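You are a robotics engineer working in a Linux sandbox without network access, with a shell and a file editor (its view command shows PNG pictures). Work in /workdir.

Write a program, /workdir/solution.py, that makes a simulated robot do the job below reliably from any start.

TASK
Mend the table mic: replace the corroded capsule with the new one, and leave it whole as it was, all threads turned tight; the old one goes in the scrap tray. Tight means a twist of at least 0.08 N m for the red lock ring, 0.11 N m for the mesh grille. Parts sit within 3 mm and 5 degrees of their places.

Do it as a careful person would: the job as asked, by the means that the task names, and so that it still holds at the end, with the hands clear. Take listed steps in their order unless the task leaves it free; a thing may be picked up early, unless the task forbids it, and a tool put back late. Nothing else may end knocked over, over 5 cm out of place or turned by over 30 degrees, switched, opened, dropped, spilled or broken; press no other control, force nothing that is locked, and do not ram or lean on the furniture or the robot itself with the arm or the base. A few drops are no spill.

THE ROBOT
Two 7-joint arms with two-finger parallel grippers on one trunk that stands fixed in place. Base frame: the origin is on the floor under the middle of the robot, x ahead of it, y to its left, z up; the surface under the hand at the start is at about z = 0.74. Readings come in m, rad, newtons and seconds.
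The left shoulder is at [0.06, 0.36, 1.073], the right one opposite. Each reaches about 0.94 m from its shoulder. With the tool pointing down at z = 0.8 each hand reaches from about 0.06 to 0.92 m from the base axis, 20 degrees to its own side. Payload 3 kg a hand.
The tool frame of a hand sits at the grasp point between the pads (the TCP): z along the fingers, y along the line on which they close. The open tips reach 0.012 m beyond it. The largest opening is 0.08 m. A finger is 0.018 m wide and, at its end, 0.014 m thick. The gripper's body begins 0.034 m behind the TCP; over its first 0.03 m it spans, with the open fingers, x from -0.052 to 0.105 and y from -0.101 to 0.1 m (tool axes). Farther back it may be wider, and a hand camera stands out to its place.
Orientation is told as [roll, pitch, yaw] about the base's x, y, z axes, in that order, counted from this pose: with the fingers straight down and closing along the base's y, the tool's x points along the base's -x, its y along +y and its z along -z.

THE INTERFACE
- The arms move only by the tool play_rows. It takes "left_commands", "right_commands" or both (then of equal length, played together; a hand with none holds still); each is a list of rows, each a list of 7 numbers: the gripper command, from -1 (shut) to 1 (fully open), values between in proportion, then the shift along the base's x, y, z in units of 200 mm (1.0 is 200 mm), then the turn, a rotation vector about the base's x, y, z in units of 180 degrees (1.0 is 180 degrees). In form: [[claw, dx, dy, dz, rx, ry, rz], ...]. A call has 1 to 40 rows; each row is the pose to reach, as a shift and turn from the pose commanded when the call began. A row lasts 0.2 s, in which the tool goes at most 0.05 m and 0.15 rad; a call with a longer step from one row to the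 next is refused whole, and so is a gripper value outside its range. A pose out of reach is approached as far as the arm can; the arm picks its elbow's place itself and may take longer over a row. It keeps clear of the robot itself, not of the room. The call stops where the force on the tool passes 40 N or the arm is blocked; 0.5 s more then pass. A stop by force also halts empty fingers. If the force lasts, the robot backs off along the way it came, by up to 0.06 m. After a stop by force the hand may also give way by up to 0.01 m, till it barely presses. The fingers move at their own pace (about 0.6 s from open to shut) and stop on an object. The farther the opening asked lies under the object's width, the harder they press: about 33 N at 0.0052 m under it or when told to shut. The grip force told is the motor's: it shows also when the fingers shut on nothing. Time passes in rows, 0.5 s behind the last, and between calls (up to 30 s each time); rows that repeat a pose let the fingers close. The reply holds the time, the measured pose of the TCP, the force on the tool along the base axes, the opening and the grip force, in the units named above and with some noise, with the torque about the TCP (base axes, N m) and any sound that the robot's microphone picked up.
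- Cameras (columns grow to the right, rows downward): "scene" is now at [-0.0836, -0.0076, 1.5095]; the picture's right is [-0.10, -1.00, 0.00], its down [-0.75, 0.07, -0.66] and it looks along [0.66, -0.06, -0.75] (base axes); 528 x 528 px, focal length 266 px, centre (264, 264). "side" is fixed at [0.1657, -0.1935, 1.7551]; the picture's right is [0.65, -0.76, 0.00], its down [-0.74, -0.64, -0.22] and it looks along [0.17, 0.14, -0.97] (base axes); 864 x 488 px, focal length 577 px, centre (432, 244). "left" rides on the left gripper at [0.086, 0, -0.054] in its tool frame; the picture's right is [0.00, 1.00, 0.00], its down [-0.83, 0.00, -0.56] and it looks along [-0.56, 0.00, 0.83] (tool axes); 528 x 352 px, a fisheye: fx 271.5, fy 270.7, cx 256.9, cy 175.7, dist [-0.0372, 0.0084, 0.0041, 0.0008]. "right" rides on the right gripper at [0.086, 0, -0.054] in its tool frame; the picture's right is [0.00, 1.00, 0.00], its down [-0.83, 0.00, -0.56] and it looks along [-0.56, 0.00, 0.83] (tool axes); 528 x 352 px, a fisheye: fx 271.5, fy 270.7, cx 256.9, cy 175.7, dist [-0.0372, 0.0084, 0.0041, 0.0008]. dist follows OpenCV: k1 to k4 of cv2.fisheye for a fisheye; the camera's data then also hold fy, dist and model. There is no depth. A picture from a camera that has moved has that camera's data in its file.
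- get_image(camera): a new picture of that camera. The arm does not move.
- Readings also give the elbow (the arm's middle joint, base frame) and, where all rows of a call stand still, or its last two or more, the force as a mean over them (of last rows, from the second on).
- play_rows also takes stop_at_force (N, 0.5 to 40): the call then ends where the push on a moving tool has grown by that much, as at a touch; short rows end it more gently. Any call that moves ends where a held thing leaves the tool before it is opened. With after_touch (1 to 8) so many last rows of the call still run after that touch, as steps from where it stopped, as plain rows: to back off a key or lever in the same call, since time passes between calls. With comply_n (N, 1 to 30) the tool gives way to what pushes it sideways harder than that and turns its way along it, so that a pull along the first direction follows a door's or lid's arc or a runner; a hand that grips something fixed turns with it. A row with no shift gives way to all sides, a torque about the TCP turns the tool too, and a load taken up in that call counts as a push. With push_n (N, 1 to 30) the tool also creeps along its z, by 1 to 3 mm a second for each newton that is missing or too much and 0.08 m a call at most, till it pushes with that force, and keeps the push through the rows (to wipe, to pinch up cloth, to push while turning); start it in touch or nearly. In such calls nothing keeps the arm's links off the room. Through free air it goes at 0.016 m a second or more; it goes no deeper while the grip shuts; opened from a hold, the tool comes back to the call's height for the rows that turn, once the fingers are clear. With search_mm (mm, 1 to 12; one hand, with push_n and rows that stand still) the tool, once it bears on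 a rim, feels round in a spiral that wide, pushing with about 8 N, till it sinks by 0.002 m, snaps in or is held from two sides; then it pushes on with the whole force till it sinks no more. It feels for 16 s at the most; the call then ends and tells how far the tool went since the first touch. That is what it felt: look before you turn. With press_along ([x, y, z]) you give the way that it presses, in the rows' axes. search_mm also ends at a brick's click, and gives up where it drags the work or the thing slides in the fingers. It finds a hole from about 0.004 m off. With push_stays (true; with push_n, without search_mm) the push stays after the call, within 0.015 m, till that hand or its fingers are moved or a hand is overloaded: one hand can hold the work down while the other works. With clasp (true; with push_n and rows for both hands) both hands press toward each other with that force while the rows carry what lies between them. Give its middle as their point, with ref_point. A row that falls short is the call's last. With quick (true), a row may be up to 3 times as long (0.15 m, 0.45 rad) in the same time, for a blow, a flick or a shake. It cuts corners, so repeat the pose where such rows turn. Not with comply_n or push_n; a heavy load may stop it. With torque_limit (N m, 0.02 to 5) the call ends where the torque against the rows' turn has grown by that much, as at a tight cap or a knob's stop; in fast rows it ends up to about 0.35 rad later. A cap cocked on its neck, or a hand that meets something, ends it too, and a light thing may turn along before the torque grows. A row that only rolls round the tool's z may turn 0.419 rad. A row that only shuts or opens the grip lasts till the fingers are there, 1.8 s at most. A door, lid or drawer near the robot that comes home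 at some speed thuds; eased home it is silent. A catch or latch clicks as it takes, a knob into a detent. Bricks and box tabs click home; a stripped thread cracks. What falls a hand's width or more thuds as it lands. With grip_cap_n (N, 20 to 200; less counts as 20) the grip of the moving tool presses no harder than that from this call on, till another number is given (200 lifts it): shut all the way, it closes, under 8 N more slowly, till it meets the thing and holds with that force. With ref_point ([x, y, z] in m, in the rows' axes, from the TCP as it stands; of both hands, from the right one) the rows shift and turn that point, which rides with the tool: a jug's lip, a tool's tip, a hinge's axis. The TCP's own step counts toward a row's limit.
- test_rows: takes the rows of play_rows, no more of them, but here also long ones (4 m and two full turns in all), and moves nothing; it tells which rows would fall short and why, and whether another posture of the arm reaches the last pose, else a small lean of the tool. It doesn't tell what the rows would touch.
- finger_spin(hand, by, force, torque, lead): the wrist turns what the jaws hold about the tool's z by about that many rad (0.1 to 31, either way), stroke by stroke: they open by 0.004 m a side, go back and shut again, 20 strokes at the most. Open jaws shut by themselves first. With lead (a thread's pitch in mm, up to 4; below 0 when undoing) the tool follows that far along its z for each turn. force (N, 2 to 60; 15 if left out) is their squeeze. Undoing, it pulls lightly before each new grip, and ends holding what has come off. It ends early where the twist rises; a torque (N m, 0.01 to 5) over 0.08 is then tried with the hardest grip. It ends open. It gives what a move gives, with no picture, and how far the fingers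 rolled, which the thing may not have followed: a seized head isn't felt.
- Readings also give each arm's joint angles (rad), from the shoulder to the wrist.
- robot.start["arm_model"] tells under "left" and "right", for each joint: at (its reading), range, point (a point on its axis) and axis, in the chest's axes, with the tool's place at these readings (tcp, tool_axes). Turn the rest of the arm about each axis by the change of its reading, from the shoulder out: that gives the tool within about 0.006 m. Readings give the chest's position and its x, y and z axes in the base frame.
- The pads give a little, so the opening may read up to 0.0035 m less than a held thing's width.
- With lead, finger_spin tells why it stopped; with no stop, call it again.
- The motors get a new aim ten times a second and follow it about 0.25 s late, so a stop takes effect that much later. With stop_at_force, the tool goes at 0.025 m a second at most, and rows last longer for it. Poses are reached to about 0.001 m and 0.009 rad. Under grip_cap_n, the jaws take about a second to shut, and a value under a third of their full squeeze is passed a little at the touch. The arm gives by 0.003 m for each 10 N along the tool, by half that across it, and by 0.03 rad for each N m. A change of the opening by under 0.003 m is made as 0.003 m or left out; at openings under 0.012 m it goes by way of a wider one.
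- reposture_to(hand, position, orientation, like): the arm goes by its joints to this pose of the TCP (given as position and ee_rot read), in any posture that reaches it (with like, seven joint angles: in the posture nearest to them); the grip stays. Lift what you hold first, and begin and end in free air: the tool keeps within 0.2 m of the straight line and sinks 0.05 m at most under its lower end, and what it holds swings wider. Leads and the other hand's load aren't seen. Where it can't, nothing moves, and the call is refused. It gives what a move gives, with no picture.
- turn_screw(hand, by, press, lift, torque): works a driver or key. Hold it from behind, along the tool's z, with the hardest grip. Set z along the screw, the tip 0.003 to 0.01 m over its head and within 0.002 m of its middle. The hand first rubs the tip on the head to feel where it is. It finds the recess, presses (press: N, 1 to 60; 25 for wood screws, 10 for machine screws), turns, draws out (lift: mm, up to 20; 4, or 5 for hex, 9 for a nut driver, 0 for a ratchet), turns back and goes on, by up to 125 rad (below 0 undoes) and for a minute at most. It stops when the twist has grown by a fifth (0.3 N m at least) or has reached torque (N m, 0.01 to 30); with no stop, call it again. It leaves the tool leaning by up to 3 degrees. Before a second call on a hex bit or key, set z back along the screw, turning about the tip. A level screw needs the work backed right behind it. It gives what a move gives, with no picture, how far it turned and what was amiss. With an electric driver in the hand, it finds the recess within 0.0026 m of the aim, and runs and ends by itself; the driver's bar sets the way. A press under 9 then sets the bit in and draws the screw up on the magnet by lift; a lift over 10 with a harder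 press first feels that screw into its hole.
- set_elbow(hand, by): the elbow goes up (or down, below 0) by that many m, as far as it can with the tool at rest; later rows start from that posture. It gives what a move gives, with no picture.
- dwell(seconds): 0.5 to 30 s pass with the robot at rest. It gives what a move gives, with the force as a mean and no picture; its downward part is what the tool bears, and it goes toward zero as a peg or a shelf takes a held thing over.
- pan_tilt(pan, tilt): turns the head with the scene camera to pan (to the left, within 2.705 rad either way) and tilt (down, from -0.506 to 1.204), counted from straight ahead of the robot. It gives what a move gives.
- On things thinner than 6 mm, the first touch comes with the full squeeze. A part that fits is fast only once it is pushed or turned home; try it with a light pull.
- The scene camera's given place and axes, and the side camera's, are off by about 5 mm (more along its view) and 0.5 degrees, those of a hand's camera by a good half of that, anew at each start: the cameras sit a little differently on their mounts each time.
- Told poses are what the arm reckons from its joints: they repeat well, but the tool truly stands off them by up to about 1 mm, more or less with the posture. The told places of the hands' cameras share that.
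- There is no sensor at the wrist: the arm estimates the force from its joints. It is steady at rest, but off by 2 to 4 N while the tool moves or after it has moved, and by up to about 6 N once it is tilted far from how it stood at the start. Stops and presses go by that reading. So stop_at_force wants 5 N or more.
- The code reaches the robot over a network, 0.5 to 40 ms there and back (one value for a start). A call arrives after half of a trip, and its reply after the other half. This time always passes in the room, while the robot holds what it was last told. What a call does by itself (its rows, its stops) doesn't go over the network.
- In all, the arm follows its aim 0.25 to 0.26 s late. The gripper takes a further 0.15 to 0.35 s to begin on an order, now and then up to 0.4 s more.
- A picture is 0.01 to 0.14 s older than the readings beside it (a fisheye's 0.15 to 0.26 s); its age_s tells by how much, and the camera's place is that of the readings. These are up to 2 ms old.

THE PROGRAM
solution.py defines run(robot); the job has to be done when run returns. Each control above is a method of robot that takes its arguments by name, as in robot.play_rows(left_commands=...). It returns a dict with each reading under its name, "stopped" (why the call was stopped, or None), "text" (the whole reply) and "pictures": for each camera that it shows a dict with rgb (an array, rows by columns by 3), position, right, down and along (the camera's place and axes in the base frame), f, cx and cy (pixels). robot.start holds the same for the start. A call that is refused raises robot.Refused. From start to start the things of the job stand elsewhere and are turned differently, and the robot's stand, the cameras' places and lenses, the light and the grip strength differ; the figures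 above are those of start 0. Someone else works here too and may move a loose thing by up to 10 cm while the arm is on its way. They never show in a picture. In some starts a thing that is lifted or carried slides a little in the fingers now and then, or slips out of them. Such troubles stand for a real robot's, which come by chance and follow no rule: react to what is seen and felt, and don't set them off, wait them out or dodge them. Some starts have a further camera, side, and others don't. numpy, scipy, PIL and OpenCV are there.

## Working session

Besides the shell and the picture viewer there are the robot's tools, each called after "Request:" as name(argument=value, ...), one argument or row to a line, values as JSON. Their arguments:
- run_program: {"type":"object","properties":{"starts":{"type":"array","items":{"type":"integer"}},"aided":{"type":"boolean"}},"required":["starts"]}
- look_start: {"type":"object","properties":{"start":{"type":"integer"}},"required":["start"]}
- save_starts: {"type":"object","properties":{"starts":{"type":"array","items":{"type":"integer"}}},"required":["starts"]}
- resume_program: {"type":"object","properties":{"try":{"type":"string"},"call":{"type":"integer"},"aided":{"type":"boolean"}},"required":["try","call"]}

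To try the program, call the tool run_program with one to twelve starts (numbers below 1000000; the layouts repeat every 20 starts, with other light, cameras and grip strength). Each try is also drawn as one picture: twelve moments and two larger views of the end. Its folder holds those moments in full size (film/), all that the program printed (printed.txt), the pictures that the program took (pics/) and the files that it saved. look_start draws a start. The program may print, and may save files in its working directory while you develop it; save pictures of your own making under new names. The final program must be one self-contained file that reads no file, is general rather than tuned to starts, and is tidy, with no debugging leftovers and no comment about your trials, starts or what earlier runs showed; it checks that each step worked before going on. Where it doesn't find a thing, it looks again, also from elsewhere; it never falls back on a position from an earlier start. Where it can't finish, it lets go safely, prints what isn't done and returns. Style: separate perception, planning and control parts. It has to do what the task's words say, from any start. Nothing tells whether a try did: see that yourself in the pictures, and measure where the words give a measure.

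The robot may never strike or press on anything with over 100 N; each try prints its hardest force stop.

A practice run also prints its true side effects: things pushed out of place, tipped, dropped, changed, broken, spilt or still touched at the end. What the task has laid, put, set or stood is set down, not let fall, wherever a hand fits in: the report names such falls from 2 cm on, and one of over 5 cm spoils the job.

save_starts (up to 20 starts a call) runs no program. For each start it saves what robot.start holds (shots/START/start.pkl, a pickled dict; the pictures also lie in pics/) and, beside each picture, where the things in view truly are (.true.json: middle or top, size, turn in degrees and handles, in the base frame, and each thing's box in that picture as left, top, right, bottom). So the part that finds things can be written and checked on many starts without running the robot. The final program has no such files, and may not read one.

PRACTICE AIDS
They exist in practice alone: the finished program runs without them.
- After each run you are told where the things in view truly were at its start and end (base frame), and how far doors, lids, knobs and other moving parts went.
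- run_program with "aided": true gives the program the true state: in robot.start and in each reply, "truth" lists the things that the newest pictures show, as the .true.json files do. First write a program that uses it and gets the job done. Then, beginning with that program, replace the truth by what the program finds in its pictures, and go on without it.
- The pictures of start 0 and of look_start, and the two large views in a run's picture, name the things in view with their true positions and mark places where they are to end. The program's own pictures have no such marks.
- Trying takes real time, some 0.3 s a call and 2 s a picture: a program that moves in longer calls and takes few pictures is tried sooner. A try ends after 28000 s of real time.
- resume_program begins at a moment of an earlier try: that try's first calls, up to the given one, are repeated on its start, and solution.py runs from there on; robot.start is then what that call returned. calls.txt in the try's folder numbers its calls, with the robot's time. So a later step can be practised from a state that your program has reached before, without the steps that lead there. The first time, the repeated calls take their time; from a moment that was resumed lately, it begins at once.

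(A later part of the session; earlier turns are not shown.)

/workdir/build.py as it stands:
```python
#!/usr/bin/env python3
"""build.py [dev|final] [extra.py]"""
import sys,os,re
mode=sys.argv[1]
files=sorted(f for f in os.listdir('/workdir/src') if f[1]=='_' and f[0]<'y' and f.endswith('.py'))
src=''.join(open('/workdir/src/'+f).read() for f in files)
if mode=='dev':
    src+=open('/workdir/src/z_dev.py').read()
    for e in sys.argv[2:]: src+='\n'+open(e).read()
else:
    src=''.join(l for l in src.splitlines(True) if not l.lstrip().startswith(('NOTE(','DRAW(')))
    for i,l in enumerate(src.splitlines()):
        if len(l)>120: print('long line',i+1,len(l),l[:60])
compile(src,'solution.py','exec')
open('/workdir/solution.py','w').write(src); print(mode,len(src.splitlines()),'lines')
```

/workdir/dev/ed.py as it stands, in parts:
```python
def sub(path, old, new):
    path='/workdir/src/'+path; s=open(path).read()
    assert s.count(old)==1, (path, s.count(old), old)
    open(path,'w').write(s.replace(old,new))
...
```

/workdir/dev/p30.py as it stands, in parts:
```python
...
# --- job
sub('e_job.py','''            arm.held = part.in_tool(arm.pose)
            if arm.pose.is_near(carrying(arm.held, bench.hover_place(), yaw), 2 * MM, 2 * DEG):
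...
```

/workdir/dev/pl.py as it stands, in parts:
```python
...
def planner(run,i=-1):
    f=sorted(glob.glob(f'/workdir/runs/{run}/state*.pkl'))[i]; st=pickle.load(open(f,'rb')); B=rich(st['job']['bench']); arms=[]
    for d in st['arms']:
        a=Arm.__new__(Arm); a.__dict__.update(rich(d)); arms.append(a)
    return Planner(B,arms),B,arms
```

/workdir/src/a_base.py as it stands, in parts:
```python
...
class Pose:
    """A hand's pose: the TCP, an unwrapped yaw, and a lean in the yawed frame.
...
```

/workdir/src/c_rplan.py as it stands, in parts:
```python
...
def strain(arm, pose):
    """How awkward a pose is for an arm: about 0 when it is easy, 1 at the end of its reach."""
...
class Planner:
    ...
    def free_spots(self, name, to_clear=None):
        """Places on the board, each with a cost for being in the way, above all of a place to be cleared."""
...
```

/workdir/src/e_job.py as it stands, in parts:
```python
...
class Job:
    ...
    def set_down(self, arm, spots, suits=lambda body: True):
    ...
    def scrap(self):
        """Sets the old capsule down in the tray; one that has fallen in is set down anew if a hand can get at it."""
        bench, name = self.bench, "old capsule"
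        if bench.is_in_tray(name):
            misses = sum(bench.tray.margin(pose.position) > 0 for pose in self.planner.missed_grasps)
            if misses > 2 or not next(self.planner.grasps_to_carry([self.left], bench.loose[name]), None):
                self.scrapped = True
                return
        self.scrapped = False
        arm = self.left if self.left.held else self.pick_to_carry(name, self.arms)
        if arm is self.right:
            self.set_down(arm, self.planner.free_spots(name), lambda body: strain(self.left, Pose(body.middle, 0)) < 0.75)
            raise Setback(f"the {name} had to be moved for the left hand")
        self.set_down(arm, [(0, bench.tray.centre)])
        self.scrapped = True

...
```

```bash
cd /workdir; cp solution.py /tmp/sol_dev_prev.py; python3 build.py final; python3 -m pyflakes solution.py 2>&1 | head; cat src/c_rplan.py
```

```text
long line 1913 122             self.set_down(arm, self.planner.free_spots(name)
final 2158 lines
python3.13: No module named pyflakes
# ======================================================================================
# Planning
# ======================================================================================

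Plan = namedtuple("Plan", ["arm", "poses", "opening"], defaults=[Hand.WIDEST])

HOVER = 55 * MM  # how far the hand stands back from a thing while it looks at it
LEEWAY = 15 * MM  # how much wider than a thing the fingers open


def strain(arm, pose):
    """How awkward a pose is for an arm: about 0 when it is easy, 1 at the end of its reach."""
    upper_arm, forearm_length, wrist_offset, hand_length = 0.327, 0.393, 0.088, 0.207
    x, _, z = pose.axes.T
    flange = pose.position - hand_length * z - arm.shoulder
    wrist = flange - wrist_offset * level(heading_of(flange))
    span = np.linalg.norm(wrist)
    dip = np.arccos(np.clip((span ** 2 + forearm_length ** 2 - upper_arm ** 2) / (2 * span * forearm_length), 0, 1))
    along, below = wrist / span, unit(wrist * wrist[2] / span ** 2 - UP)
    forearm = np.cos(dip - 0.1) * along + np.sin(dip - 0.1) * below
    bend = z @ (np.cos(dip - 0.1) * below - np.sin(dip - 0.1) * along)
    back = unit(z * (forearm @ z) - forearm)
    span = np.linalg.norm(flange + wrist_offset * back)
    roll = np.arctan2(np.cross(x, back) @ z, x @ back)
    roll += TURN * np.round((pose.yaw - heading_of(flange) - roll) / TURN)
    to_limit = min(roll - arm.roll_range[0], arm.roll_range[1] - roll)
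    across = max(-arm.sign * pose.position[1], -arm.sign * (flange + arm.shoulder)[1])
    to_other_arm = apart(flange + arm.shoulder, arm.shoulder * [1, -1, 1])
    return max(abs(span - 0.46) / 0.25, (0.6 - bend) / 0.42, 1.1 - to_limit, (across - 0.2) / 0.08,
               (0.3 - to_other_arm) / 0.07)


def yaws(arm, position, step, through=0.0):
    """Evenly spaced yaws that the wrist allows at a position."""
    low, high = arm.yaw_range(position, 0.1)
    return through + step * np.arange(np.ceil((low - through) / step), (high - through) / step)


def backed_off(pose, distance=HOVER):
    return pose.shifted(-distance * pose.axes[:, 2])


def grip_pose(body, yaw, pitch=0.0):
    """The pose that grips a part and leaves its lower end free."""
    axes = Pose(body.base, yaw, pitch).axes
    if abs(axes[:, 1] @ body.axis) > 0.7:
        return Pose(body.middle, yaw, pitch)
    if body.is_upside_down:
        return Pose(body.point(max(0.46 * body.shape.height, 9 * MM) - Hand.extent(axes, body.axis)), yaw, pitch)
    return Pose(body.point(PARTS[body.name].free + Hand.extent(axes, -body.axis)), yaw, pitch)


def span_between_pads(body, pose):
    across = abs(pose.axes[:, 1] @ body.axis)
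    return across * body.shape.height + np.sqrt(max(1 - across ** 2, 0)) * 2 * body.shape.radius


def grips_deep_enough(body, pose):
    """Whether the fingertips reach below the top of a standing part or the axis of a lying one."""
    brink = body.middle[2] + body.stands * body.shape.height / 2
    return pose.position[2] - Hand.extent(pose.axes, -UP) < brink - 4 * MM


def gripped(body, pose):
    """How a part lies in the tool frame once the pads have centred it, and its width there."""
    held = body.in_tool(pose)
    by_its_ends = abs(held.axis[1]) > 0.7
    axis = unit(held.axis * ([0, 1, 0] if by_its_ends else [1, 0, 1]))
    width = 2 * body.shape.radius - 1 * MM if body.is_upside_down else PARTS[body.name].width
    width = body.shape.height if by_its_ends else width
    return Body(body.name, held.middle * [1, 0, 1] - axis * body.shape.height / 2, axis), width


class Obstacles:
    """All that a hand has to keep clear of."""

    MARGINS = np.array([1.5, 2, 1.5, 2, 7, 10]) * MM
    GROUND_MARGINS = np.array([0.5, 2, 0.5, 2, 4, 10]) * MM
    LEAFLET_MARGIN, TRUNK_FRONT = 22 * MM, 0.05

    def __init__(self, bench, bodies, hands=(), leaflet_margin=LEAFLET_MARGIN):
        self.bench, self.leaflet_margin = bench, leaflet_margin
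        self.things = np.vstack([body.cloud() for body in bodies] + [bench.tray_cloud(), np.zeros(3)])
        self.hands = np.vstack([hand.cloud() for hand in hands] + [np.zeros(3)])

    def ground_clearance(self, corners):
        return ((corners[..., 2] - self.bench.ground(corners, 8 * MM)).min(1) - self.GROUND_MARGINS).min()

    def clearance(self, pose, opening, held=None):
        """The least room left round a hand and its load; negative if there is too little."""
        hand = Hand(pose, opening)
        corners = hand.corners()
        if self.ground_clearance(corners) < 0:
            return -1.0
        gaps = [(hand.distances(self.things) - self.MARGINS).min(), hand.distances(self.hands).min() - 20 * MM,
                self.bench.before_leaflet(corners).min() - self.leaflet_margin,
                corners[..., 0].min() - self.TRUNK_FRONT]
        if held:
            gaps.append(held.in_base(pose).distance(self.things).min() - 2 * MM)
        return min(gaps)

    def allow(self, poses, opening, held=None, room=0.0):
        path = poses[:1] + between(poses, 0.025, 0.2)
        return all(self.clearance(pose, opening, held) >= room for pose in path[::-1])


class Planner:
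    """Proposes plans, best first: the poses of a step, from the one at which it begins."""

    def __init__(self, bench, arms):
        self.bench, self.arms = bench, arms
        self.missed_grasps = []

    def safe_height(self, pose, held):
        """The height of the TCP at which hand and load pass over everything."""
        lowest = Hand(pose, Hand.WIDEST).corners()[..., 2].min()
        if held:
            lowest = min(lowest, held.in_base(pose).lowest)
        return pose.position[2] - lowest + self.bench.top() + 22 * MM

    def from_above(self, pose, held=None):
        return [pose.at_height(max(pose.position[2], self.safe_height(pose, held))), pose]

    def passages(self, start, goal, held):
        """Ways from one pose to another: up, across and down; leaning on the way, or upright."""
        upright = [Pose(pose.position, pose.yaw) for pose in (start, goal)]
        for stops in ([start, goal], [start, *upright, goal]):
            height = max(self.safe_height(pose, held) for pose in [start, *between(stops, 1, 0.2)])
            yield [pose.at_height(max(height, pose.position[2])) for pose in stops] + [goal]

    def routes(self, arm, goal):
        """An arm's ways to a goal that keep clear of the other hand."""
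        if arm.aim.is_near(goal, 15 * MM, 15 * DEG):
            return [[goal]]
        obstacles = Obstacles(self.bench, [], [other.hand for other in self.arms if other is not arm])
        room = min(0, obstacles.clearance(self.from_above(arm.aim, arm.held)[0], Hand.WIDEST) - 1 * MM)
        return (route for route in self.passages(arm.aim, goal, arm.held)
                if obstacles.allow(route[:-1], Hand.WIDEST, room=room))

    def escapes(self, arm):
        """Poses high over the table to which an arm may rise, straight up or aslant."""
        obstacles = Obstacles(self.bench, self.bench.bodies())
        for room, ahead, outward in itertools.product((0.2, 0.15, 0.1), (0, 0.12), (0, 0.12)):
            high = arm.aim.at_height(self.safe_height(arm.aim, arm.held) + room).shifted([ahead, arm.sign * outward, 0])
            if not (ahead or outward) or obstacles.allow([arm.aim, high], arm.opening, arm.held):
                yield high

    def looks(self, arms, target, distance, yaw, pitch):
        """Poses for a picture of a place, as near to the wanted yaw and pitch as may be."""
        obstacles, rated = Obstacles(self.bench, self.bench.bodies()), []
        for arm, less in itertools.product(arms, np.arange(0, 1.01, 1 / 3)):
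            for choice in yaws(arm, target, 20 * DEG, yaw):
                pose = Hand.looking_at(target, distance, choice, pitch * (1 - less))
                pose = self.from_above(pose)[0]
                effort = strain(arm, pose)
                if effort < 0.97:
                    rated.append((effort ** 4 + less + 2 * abs(choice - yaw), Plan(arm, [pose])))
        return (plan for plan in cheapest(rated) if obstacles.allow(plan.poses, plan.opening))

    def grasps(self, arms, body, turns, pitches, most_effort, offsets=(0.0,), **margin):
        """Grasps of a loose part at some pitches and offsets and, if it lies, at some turns from its heading."""
        obstacles, rated = Obstacles(self.bench, self.bench.bodies(but=body.name), **margin), []
        for arm, pitch, offset in itertools.product(arms, pitches, offsets):
            choices = yaws(arm, body.middle, 15 * DEG) if body.stands else np.concatenate(
                [yaws(arm, body.middle, TURN, heading_of(body.axis) + turn) for turn in turns])
            for yaw in choices:
                pose = grip_pose(body, yaw, pitch).shifted(offset * level(yaw))
                hand = Hand(pose, span_between_pads(body, pose) + LEEWAY)
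                pose = pose.shifted(UP * max(1.3 * MM - obstacles.ground_clearance(hand.corners()), 0))
                effort = max(strain(arm, stop) for stop in (*self.from_above(pose), backed_off(pose)))
                if effort < most_effort and grips_deep_enough(body, pose):
                    skew = np.sin(2 * np.arccos(min(abs(pose.axes[:, 1] @ body.axis), 1)))
                    away = 0 if arm.aim.is_near(backed_off(pose), 15 * MM, 4 * DEG) else 0.25
                    missed = sum(pose.is_near(miss, 15 * MM, 10 * DEG) for miss in self.missed_grasps)
                    cost = effort ** 4 + 1.5 * abs(pitch - pitches[0]) + skew + away + 0.05 * abs(yaw - arm.aim.yaw)
                    cost += missed + 5 * (hand.opening > Hand.WIDEST) + 0.6 * arms.index(arm) + 0.1 * abs(offset) / MM
                    rated.append((cost, (arm, pose)))
        for leeway, room in ((LEEWAY, 4 * MM), (0.6 * LEEWAY, 0)):
            for arm, pose in cheapest(rated):
                opening = min(span_between_pads(body, pose) + leeway, Hand.WIDEST)
                if obstacles.allow([*self.from_above(backed_off(pose)), pose], opening, room=room) \
                        and obstacles.allow(self.from_above(pose), opening, room=room):
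                    yield Plan(arm, [backed_off(pose), pose], opening)

    def grasps_to_carry(self, arms, body):
        """Any grasps; in the last resort off the part's middle, and if need be right up to the leaflet."""
        turns = (np.arange(4)[:, None] * 90 + [0, -14, 14, -28, 28]).ravel() * DEG
        yield from self.grasps(arms, body, turns, np.array([0, 12, -12, 24, -22, 34, -29, 44, 54]) * DEG, 1.35)
        turns = np.arange(24) * 15 * DEG + self.bench.board.heading - heading_of(body.axis)
        yield from self.grasps(arms, body, turns, np.array([-17, -14, -25, -33]) * DEG, 1.35,
                               np.array([0, -4, -7, 6]) * MM, leaflet_margin=0.0)

    def grasps_to_mount(self, arms, body):
        """Grasps from which the part can be put on the mic without being set down in between."""
        pitches = [0] if body.is_upside_down else [0, 12, -12, 24] if body.stands else [34, 28, 22, 16]
        for plan in self.grasps(arms, body, [0.0], np.array(pitches) * DEG, 0.97):
            if body.is_upside_down or next(self.mountings(plan.arm, *gripped(body, plan.poses[-1])), None):
                yield plan

    def lies_well(self, arms, body):
        """Whether a part could be picked up for mounting from here, even after rolling a little."""
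        rolled = [body.moved(np.zeros(3), UP * turn) for turn in (0, -0.3, 0.3)]
        return all(next(self.grasps_to_mount(arms, place), None) for place in rolled)

    def liftings(self, arm, body):
        """Grasps along the axis of a part that is cocked on the mic."""
        tilt, rated = angle_between(body.axis, UP), []
        for sign in (1, -1):
            for yaw in yaws(arm, body.middle, TURN, heading_of(sign * body.axis)):
                pose = grip_pose(body, yaw, sign * tilt)
                opening = 2 * body.shape.radius + 1.5 * LEEWAY
                rated.append((strain(arm, pose), Plan(arm, [backed_off(pose), pose], opening)))
        obstacles = Obstacles(self.bench, self.bench.bodies())
        return (plan for plan in cheapest(rated) if obstacles.allow(plan.poses, plan.opening))

    def offerings(self, arm):
        """Poses in which a hand holds a part out to the other one."""
        for x, spin in itertools.product((0.46, 0.5), (-45, 45)):
            place = np.array([x, 0.0, self.bench.top() + 0.13])
            axes = rotation([0, spin * DEG, 0]) @ Pose(place, 0, 0, -arm.sign * 90 * DEG).axes
            yield Plan(arm, [Pose.of(place, axes, 0)])

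    def takings(self, arm, giver):
        """Ways to take a part from the far end, with the fingers across those that hold it."""
        body, (x, y, z), rated = giver.load, giver.pose.axes.T, []
        place = body.point(PARTS[body.name].free + Hand.TIP + 2 * MM)
        for side in (1, -1):
            pose = Pose.of(place, np.array([side * y, side * x, -z]).T, 0)
            rated.append((abs(pose.yaw), Plan(arm, [backed_off(pose, 0.12), pose], 2 * body.shape.radius + LEEWAY)))
        return cheapest(rated)

    def mountings(self, arm, held, width):
        """Ways to lower a held part onto the mic."""
        bench, rated = self.bench, []
        seat = bench.seated(held.name).base
        for yaw in yaws(arm, seat, 15 * DEG):
            poses = [carrying(held, base, yaw) for base in (bench.hover_place(), seat)]
            effort = max(strain(arm, pose) for pose in poses)
            tilt = angle_between(poses[0].axes[:, 2], -UP)
            if effort < 0.95 and (tilt < 0.5 or arm.sign * poses[0].axes[1, 2] < -0.3):
                rated.append((effort ** 4 + 0.3 * abs(yaw + arm.sign * min(tilt * 1.4, 1.5)), poses))
        obstacles = Obstacles(bench, [bench.stack()[0]] + [b for b in bench.loose.values() if b.name != held.name])
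        for hover, home in cheapest(rated):
            if obstacles.allow([hover, home, backed_off(home)], width + LEEWAY, room=-1.5 * MM):
                yield Plan(arm, [hover, home, backed_off(home)])

    def watchings(self, arm, plan):
        """Poses from which an arm sees the other one's mounting from the side."""
        bench, rated = self.bench, []
        hands = [Hand(pose, plan.arm.hand.opening) for pose in plan.poses]
        target = bench.hover_place() - UP * 25 * MM
        marks = bench.hover_place() + np.array([(0, 0, -12), *[15 * level(a) for a in range(6)]]) * MM
        for yaw, pitch, distance in itertools.product(yaws(arm, target, 15 * DEG), (-42, -32, -20, -5),
                                                      (0.18, 0.21, 0.24, 0.27, 0.3)):
            if arm.sign * np.sin(yaw) < -0.3:
                pose = Hand.looking_at(target, distance, yaw, pitch * DEG)
                hidden = hands[0].hides(marks, pose.to_base(Hand.CAMERA)).mean()
                effort, across = strain(arm, pose), abs(np.sin(yaw - plan.poses[0].yaw))
                if effort < 0.95 and across > 0.4:
                    rated.append((effort ** 4 + hidden + 5 * distance / across + pitch / 200, pose))
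        obstacles = Obstacles(bench, bench.bodies(), hands)
        return (Plan(arm, [pose]) for pose in cheapest(rated)
                if obstacles.allow(self.from_above(pose), Hand.WIDEST, room=2 * MM))

    def settings_down(self, arm, spots, suits=lambda body: True):
        """Ways to set a held part down, as it was picked up, at one of some (cost, place) pairs."""
        bench, held, rated = self.bench, arm.held, []
        for cost, spot in spots:
            for yaw in yaws(arm, spot, 30 * DEG, bench.board.heading):
                pose = Pose(spot, yaw, *arm.held_lean)
                body = held.in_base(pose)
                pose = pose.shifted((spot - body.middle) * [1, 1, 0] + UP * (bench.ground(spot) - body.lowest))
                effort = max(strain(arm, pose), strain(arm, backed_off(pose)))
                if effort < 0.95:
                    rated.append((cost + 4 * effort ** 4 + 0.1 * abs(yaw - arm.aim.yaw), pose))
        obstacles = Obstacles(bench, bench.bodies())
        for (leeway, room), pose in itertools.product(((LEEWAY, 5 * MM), (0.6 * LEEWAY, 0)), cheapest(rated)):
            poses, opening = self.from_above(pose.shifted(UP * 2 * MM), held), arm.held_width + leeway
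            if obstacles.allow(poses, opening, held, room) and suits(held.in_base(pose)) \
                    and obstacles.allow([poses[1], backed_off(pose)], opening):
                yield Plan(arm, [poses[0], pose, backed_off(pose)], opening)

    def free_spots(self, name, to_clear=None):
        """Places on the board, each with a cost for being in the way, above all of a place to be cleared."""
        bench = self.bench
        spots = bench.board.grid(0.025, 0.045)
        cost = 2 * apart(spots, bench.mic) + 1.5 * ramp(bench.board.local(spots)[:, 0], 0.07, 0.16)
        cost += (4 if name == "grille" else 1.5) * ramp(bench.board.local(spots)[:, 0], 0.02, -0.11)
        cost += 10 * ramp(bench.tray.margin(spots), -0.05, -0.03)
        if to_clear is not None:
            cost += 30 * ramp(apart(spots, to_clear), 0.21, 0.15)
        if name != "new capsule":
            cost += 3 * ramp(bench.mic[1] - spots[:, 1], -0.08, 0.02)
        things = [(body.name, body.middle) for body in [bench.stack()[0], *bench.loose.values()]]
        for other, place in things + [("tray", bench.tray.centre)]:
            room = 0.15 if {name, other} & {"mic", "grille", "new capsule"} else 0.085
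            cost += (room / (apart(spots, place) + 1e-3)) ** 4
        return [(cost[i], spots[i]) for i in np.argsort(cost)[:80]]
```

```bash
cd /workdir; cat src/d_control.py; cat src/z_dev.py; cat dev/inject.py; cat dev/ed.py
```

```text
# ======================================================================================
# Control
# ======================================================================================

class Arm:
    """One arm: turns poses into rows and keeps track of what it was told, holds and reads."""

    MAX_ROWS = 40
    HOME_JOINTS = [-0.4, -0.5, 0.0, 2.5, 0.0, 1.15, -0.4]

    def __init__(self, robot, side, sounds):
        self.robot, self.side, self.sounds = robot, side, sounds
        self.sign = 1 if side == "left" else -1
        self.reply = robot.start
        model = robot.start["arm_model"][side]
        chest = np.array(robot.start["chest axes"]).T
        self.shoulder = robot.start["chest position"] + chest @ model["point"][0]
        self.roll_range = np.sort(self.sign * np.array(model["range"][6]))
        self.home = Pose(self.shoulder + [0.36, self.sign * 0.15, 0.02], 0.0)
        self.camera_error, self.position_error = np.zeros(6), np.zeros(3)
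        self.tint = colour_cast(robot.start["pictures"][side]["rgb"])
        self.opening = Hand.WIDEST
        self.held, self.held_width, self.held_lean = None, 0.0, np.zeros(2)
        position = np.array(self.read("position"))
        self.aim = Pose(position, heading_of(position - self.shoulder) + self.sign * self.read("joint angles")[6])
        self.aim = self.pose

    def read(self, name):
        return self.reply[f"{self.side}_{name}"]

    @property
    def pose(self):
        axes = Rotation.from_euler("xyz", self.read("ee_rot")).as_matrix() @ FINGERS_DOWN
        return Pose.of(self.read("position") - self.position_error, axes, self.aim.yaw)

    @property
    def hand(self):
        return Hand(self.pose, self.read("width"))

    @property
    def load(self):
        return self.held.in_base(self.pose)

    @property
    def is_home(self):
        return self.aim.is_near(self.home, 0.02, 0.1)

    @property
    def is_wound_up(self):
        """Whether the shoulder joints have drifted far against each other, which costs reach."""
        return abs(self.read("joint angles")[2]) > 1.0

    def unwind(self):
        """From high over the table, goes home by its joints and takes up the usual posture again."""
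        with contextlib.suppress(self.robot.Refused):
            self.reply = self.robot.reposture_to(hand=self.side, position=self.home.position.tolist(),
                                                 orientation=[0.0, 0.0, 0.0], like=self.HOME_JOINTS)
            self.aim = self.home
            self.aim = self.pose

    def correct_position(self, error):
        """Takes off all further readings how far the arm misjudges its place."""
        self.position_error = self.position_error + error
        self.aim = self.aim.shifted(-error)

    def yaw_range(self, position, margin):
        """The yaws that the wrist allows at a position."""
        return heading_of(position - self.shoulder) + self.roll_range + [margin, -margin]

    def picture(self):
        picture = self.robot.get_image(camera=self.side)["pictures"][self.side]
        return {**picture, "rgb": picture["rgb"] / self.tint, "position": picture["position"] - self.position_error}

    def _rows(self, path):
        rows, last = [], np.zeros(3)
        for pose, opening in path:
            turn = Rotation.from_matrix(pose.axes @ self.aim.axes.T).as_rotvec()
            last = min((turn + k * TURN * unit(turn) for k in (0, -1, 1)), key=lambda t: np.linalg.norm(t - last))
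            row = 2 * opening / Hand.WIDEST - 1, *(pose.position - self.aim.position) / 0.2, *last / np.pi
            rows.append([float(value) for value in row])
        return {f"{self.side}_commands": rows}

    def _steady(self, poses):
        return [(pose, self.opening) for pose in poses]

    def _play(self, path, **options):
        """Plays rows of (pose, opening); returns why they were stopped, or None."""
        while path:
            piece = path[:self.MAX_ROWS]
            self.reply = self.robot.play_rows(**self._rows(piece), **options)
            self.sounds += re.findall(r"snap|pop", " ".join(re.findall(r"heard.*", self.reply["text"])))
            stopped, short = self.reply["stopped"], "out of reach" in self.reply["text"]
            self.aim, self.opening = piece[-1]
            if stopped or short:
                axes = self.pose.axes
                self.aim = min((pose for pose, _ in piece), key=lambda pose: np.linalg.norm(pose.axes - axes))
                self.aim = self.pose
            if self.held and not self.feels(self.held.name):
                raise self.loss()
            if short:
                raise Setback(f"the {self.side} hand fell short of a pose")
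            if stopped and "left the tool" not in stopped:
                return stopped
            path = path[int(re.search(r"row (\d+)", stopped)[1]) if stopped else len(piece):]
            if stopped and path:
                path = self._steady(between([self.aim, path[0][0]], 0.02, 0.1)) + path[1:]
        return None

    def loss(self):
        body, self.held = self.load, None
        return Lost(body, f"the {body.name} slipped out of the fingers")

    def reaches(self, poses):
        path = self._steady(between([self.aim, *poses], 0.25, 0.6))
        try:
            return len(path) <= self.MAX_ROWS and "short" not in self.robot.test_rows(**self._rows(path))["text"]
        except self.robot.Refused:
            return False

    def go(self, *poses, step=0.04, rest=0, learn=0.3):
        """Moves through free air and rests for some rows; learns a share of how far it ends off its aim."""
        path = []
        for start, end in zip([self.aim, *poses], poses):
            if end is poses[-1] or not start.is_near(end, 0.5 * MM, 0.5 * DEG):
                path += path[-1:] + between([start, end], step, 0.14)
        stopped = self._play(self._steady(path + path[-1:] * rest))
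        if stopped:
            raise Setback(f"the {self.side} hand was {stopped}")
        self.aim = self.aim.toward(self.pose, learn)

    def settle(self, goal):
        """Comes to rest at a nearby pose as exactly as the joints allow."""
        for _ in range(3):
            if apart(self.pose.position, goal.position) < 0.45 * MM and self.pose.is_near(goal, 1 * MM, 0.5 * DEG):
                return
            self.go(goal, step=0.008, rest=2, learn=0.7)

    def feel(self, goal, force=7.0, step=5 * MM):
        """Moves until it meets something; returns whether it did."""
        return bool(self._play(self._steady(between([self.aim, goal], step, 0.05)), stop_at_force=force))

    def touch(self, goal, step=5 * MM):
        """Like feel, but makes sure that a stop was no whim of the force reading."""
        for _ in range(4):
            start = self.aim
            if not self.feel(goal, step=step):
                return False
            if start.is_near(self.aim, 1.5 * MM, 1):
                break
            step = min(step, 1.5 * MM)
        return True

    def reach_for(self, name, pose):
        """Feels its way to the pose in which it is to grip a part."""
        if self.touch(pose) and not self.aim.is_near(pose, 2.5 * MM, 1):
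            raise Setback(f"the fingers met something on their way to the {name}")

    def set_opening(self, opening):
        """Opens or shuts the fingers, and lets go of what they held; returns the width reached."""
        self.held = None
        if abs(min(opening, Hand.WIDEST) - self.opening) > 1 * MM:
            self._play([(self.aim, min(opening, Hand.WIDEST))])
        return self.read("width")

    def feels(self, name, least=9 * MM, most=Hand.WIDEST):
        """Whether the fingers bear on a part, with their opening in some range; a soft part cannot be felt."""
        return bool(PARTS[name].squash) or (least < self.read("width") < most and self.read("gripper_force") > 0.35)

    def shut_on(self, name, width=None):
        """Grips a part, gently if it is soft, and makes sure that it is there."""
        part, before = PARTS[name], self.opening
        width = width or part.width
        self.set_opening(width - part.squash if part.squash else 0)
        if part.squash:
            self._play(self._steady([self.aim] * 2))
        if not self.feels(name, width - 3.5 * MM, width + 2 * SHAPES[name].radius - part.width + 3 * MM):
            self.set_opening(before)
            raise Setback(f"the fingers did not close on the {name}")

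    def hold(self, held, lean=(0.0, 0.0)):
        """Takes note of a part in the fingers, given in the tool frame, and of the lean at which it would rest."""
        self.held, self.held_width, self.held_lean = held, self.read("width"), lean

    def roll_back(self, pose, opening):
        """Opens, and rolls to a pose on the same upright axis."""
        start = pose.yawed(self.aim.yaw)
        path = [self.aim, *between([self.aim, start], 5 * MM, 0.05), *between([start, pose], 1, 0.41)]
        if self._play([(p, opening) for p in path]):
            raise Setback(f"the {self.side} hand met something while it rolled back")

    def twist(self, pose, rate, **options):
        """Rolls to a pose on the same upright axis by rate a row; returns whether it was stopped."""
        start = pose.yawed(self.aim.yaw)
        path = between([self.aim, start], 5 * MM, 0.05) + between([start, pose], 1, rate)
        return bool(self._play(self._steady(path), **options))

    def torque(self):
        """The twist on the resting hand about the upright."""
        return self.read("wrist_torque")[2]

    def release_twist(self, opening):
        """Opens the fingers without moving the arm; returns the twist that they bore."""
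        loaded = self.torque()
        self.set_opening(opening)
        return loaded - self.torque()




# ---- dev wrapper
import pickle, time, builtins, traceback
np.set_printoptions(suppress=True, precision=3, linewidth=250)
def log(*a):
    with open('log.txt', 'a') as f: f.write(' '.join(f'{v:.3f}' if isinstance(v, float) else str(v) for v in a) + '\n')
NOTE = log
SPY = [None]
def DRAW(scene): pass
def CHECK(mic, part):
    spy = SPY[0]
    t, m = spy.thing({'old capsule': 'corroded', 'new capsule': 'new'}.get(part.name, part.name)), spy.thing('table mic')
    true = ((np.array(t['centre']) - [*m['centre'][:2], 0.749]) * 1000, t['tilt']) if t and m else ''
    return f"   CHECK part-mic est {(part.middle - mic) * 1000} tilt {np.degrees(angle_between(part.axis, UP)):.1f} true {true}"
class Spy:
    def __init__(s, r):
        s._r = r; s.start = r.start; s.Refused = r.Refused; s.n = 0; s.k = 0; s.last = r.start; s.truth = r.start.get('truth'); s.t0 = time.process_time(); s.seen = {}
    def __getattr__(s, name):
        f = getattr(s._r, name)
        def call(**kw):
            cpu = time.process_time() - s.t0; cpu = f'cpu {cpu:.1f}' if cpu > 1 else ''
            r = f(**kw); s.n += 1
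            if r.get('truth'): s.truth = r['truth']
            opts = {k: v for k, v in kw.items() if not k.endswith('_commands')}
            if 'left_position' in r:
                s.last = r
                h = 'left' if 'left_commands' in kw else 'right' if 'right_commands' in kw else kw.get('hand', 'left')
                extra = [l[:150] for l in r['text'].split('\n') if not l.startswith(('t:', 'left_', 'right_', 'chest', 'head ')) and 'allow a turn' not in l and 'so far' not in l]
                log(f"#{s.n}", str(r['t']), h[0], len(kw.get(h + '_commands', [])), r[h + '_position'], np.round(np.degrees(r[h + '_ee_rot'][::-1]), 1).tolist(), 'F', r.get(h + '_mean force', r[h + '_contact_force']), 'Tz', str(r[h + '_wrist_torque'][2]), 'w', str(r[h + '_width']), 'g', str(r[h + '_gripper_force']), opts or '', extra or '', cpu)
            elif name == 'get_image':
                s.k += 1; cam = kw['camera']; job = SPY[1]
                state = None
                if job.bench:
                    b = job.bench
                    state = dict(board=(b.board.centre.copy(), b.board.heading, b.board.half), tray=b.tray and (b.tray.centre, b.tray.heading, b.tray.half), mic=b.mic, mounted=list(b.mounted),
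                                 loose={k: (v.base, v.axis) for k, v in b.loose.items()},
                                 arms={a.side: dict(cam=a.camera_error, pos=a.position_error, yaw=a.aim.yaw, held=a.held and (a.held.name, a.held.base, a.held.axis)) for a in job.arms})
                pickle.dump(dict(pic=r['pictures'][cam], truth=r.get('truth'), state=state, reply={k: v for k, v in s.last.items() if k != 'pictures'}), open(f'x{s.k:03d}_{cam}.pkl', 'wb'))
                log(f'#{s.n} pic x{s.k:03d}', cam, cpu)
                for t in r.get('truth') or []:
                    if 'tilt' in t and any(k in t['name'] for k in ('capsule', 'grille', 'foam', 'ring', 'table mic', 'tray')):
                        now = (t['centre'], t['tilt'], t['yaw'] if 'mic' in t['name'] else 0)
                        old = s.seen.get(t['name'])
                        if old is None or np.abs(np.subtract(old[0], now[0])).max() > 0.0015 or abs(old[1] - now[1]) > 2 or abs(old[2] - now[2]) > 1:
                            s.seen[t['name']] = now; log('      T', t['name'], t['centre'], 'yaw', str(t['yaw']), 'tilt', t['tilt'])
            elif 'short' in r['text'] or name != 'test_rows' or cpu:
                log(f'#{s.n}', name, r['text'][:170], cpu)
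            s.t0 = time.process_time()
            return r
        return call
    def thing(s, name):
        for t in s.truth or []:
            if name in t['name'] and 'centre' in t: return t
RESUME = None
def plain(o):
    if isinstance(o, (Bench, Slab, Pose)): return ('obj', type(o).__name__, {k: plain(v) for k, v in o.__dict__.items()})
    if isinstance(o, Body): return ('body', o.name, o.base, o.axis)
    if isinstance(o, dict): return {k: plain(v) for k, v in o.items()}
    return o
def rich(o):
    if isinstance(o, tuple) and o and isinstance(o[0], str) and o[0] == 'obj':
        c = globals()[o[1]]; x = c.__new__(c); x.__dict__.update({k: rich(v) for k, v in o[2].items()}); return x
    if isinstance(o, tuple) and o and isinstance(o[0], str) and o[0] == 'body': return Body(*o[1:])
    if isinstance(o, dict): return {k: rich(v) for k, v in o.items()}
    return o
class DevJob(Job):
    MOST_SETBACKS = 8
    def next_step(s):
        if s.bench:
            st = dict(job={k: plain(v) for k, v in s.__dict__.items() if k not in ('robot', 'left', 'right', 'arms', 'planner', 'calibrated')}, cal=[a.side for a in s.calibrated],
                      arms=[{k: plain(v) for k, v in a.__dict__.items() if k not in ('robot', 'reply', 'sounds')} for a in s.arms], n=s.robot.n, k=s.robot.k)
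            pickle.dump(st, open(f'state{s.robot.n:04d}.pkl', 'wb'))
        return super().next_step()
def run(robot):
    spy = Spy(robot)
    if RESUME:
        st = pickle.load(open(RESUME, 'rb')); job = DevJob.__new__(DevJob); job.__dict__.update(rich(st['job'])); job.robot = spy; job.arms = []
        for d in st['arms']:
            a = Arm.__new__(Arm); a.__dict__.update(rich(d)); a.robot = spy; a.sounds = job.sounds
            a.reply = robot.start if 'left_position' in robot.start else spy.dwell(seconds=0.5); job.arms.append(a)
        job.left, job.right = job.arms; job.calibrated = [a for a in job.arms if a.side in st['cal']]; job.planner = Planner(job.bench, job.arms); spy.n, spy.k = st['n'], st['k']
    else:
        job = DevJob(spy)
    SPY[:] = [spy, job]
    if "PATCH" in globals(): PATCH(job)
    try:
        job.run()
    except Exception:
        log(traceback.format_exc()); raise
DevJob.MOST_SETBACKS = 18
DevJob.MOST_ALIKE = 7
_play0 = Arm._play
INJ = dict(n=0, rng=None, p=0.2, q=0.05, most=6)
def _play1(self, path, **options):
    if INJ['rng'] is None: INJ['rng'] = np.random.default_rng(int(self.robot.start['pictures']['scene']['rgb'].sum()) if 'scene' in self.robot.start['pictures'] else 1)
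    rng = INJ['rng']
    if self.held and not options and INJ['n'] < INJ['most'] and path[0][0].position[2] + path[-1][0].position[2] > 1.68 and rng.random() < INJ['p' if len(path) >= 6 else 'q']:
        k = int(rng.integers(0, max(1, len(path) - 3))); INJ['n'] += 1
        log('INJECT', self.held.name, path[k][0].position)
        held, opening = self.held, self.opening
        self.held = None
        _play0(self, path[:k + 1] + [(path[k][0], self.held_width + 7 * MM)] * 4)
        self.held = held
        return _play0(self, [(self.aim, opening)] * 4 + (path[k + 1:] if PARTS[held.name].squash else []))
    return _play0(self, path, **options)
Arm._play = _play1
def sub(path, old, new):
    path='/workdir/src/'+path; s=open(path).read()
    assert s.count(old)==1, (path, s.count(old), old)
    open(path,'w').write(s.replace(old,new))
def block(path, start, end, new):
    path='/workdir/src/'+path; s=open(path).read()
    assert s.count(start)==1, (s.count(start), start)
    i=s.index(start); j=s.index(end,i+1) if end else len(s)
    open(path,'w').write(s[:i]+new+s[j:])
```

```bash
cd /workdir; cat > dev/p32.py <<'EOF'
from ed import *
sub('e_job.py', """            self.set_down(arm, self.planner.free_spots(name), lambda body: strain(self.left, Pose(body.middle, 0)) < 0.75)
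""", """            self.set_down(arm, self.planner.free_spots(name),
                          lambda body: strain(self.left, Pose(body.middle, 0)) < 0.75)
""")
EOF
(cd dev; python3 p32.py); python3 build.py final; python3 build.py dev dev/inject2.py; cat /tmp/t18_new.txt
```

```text
final 2159 lines
dev 2295 lines
```

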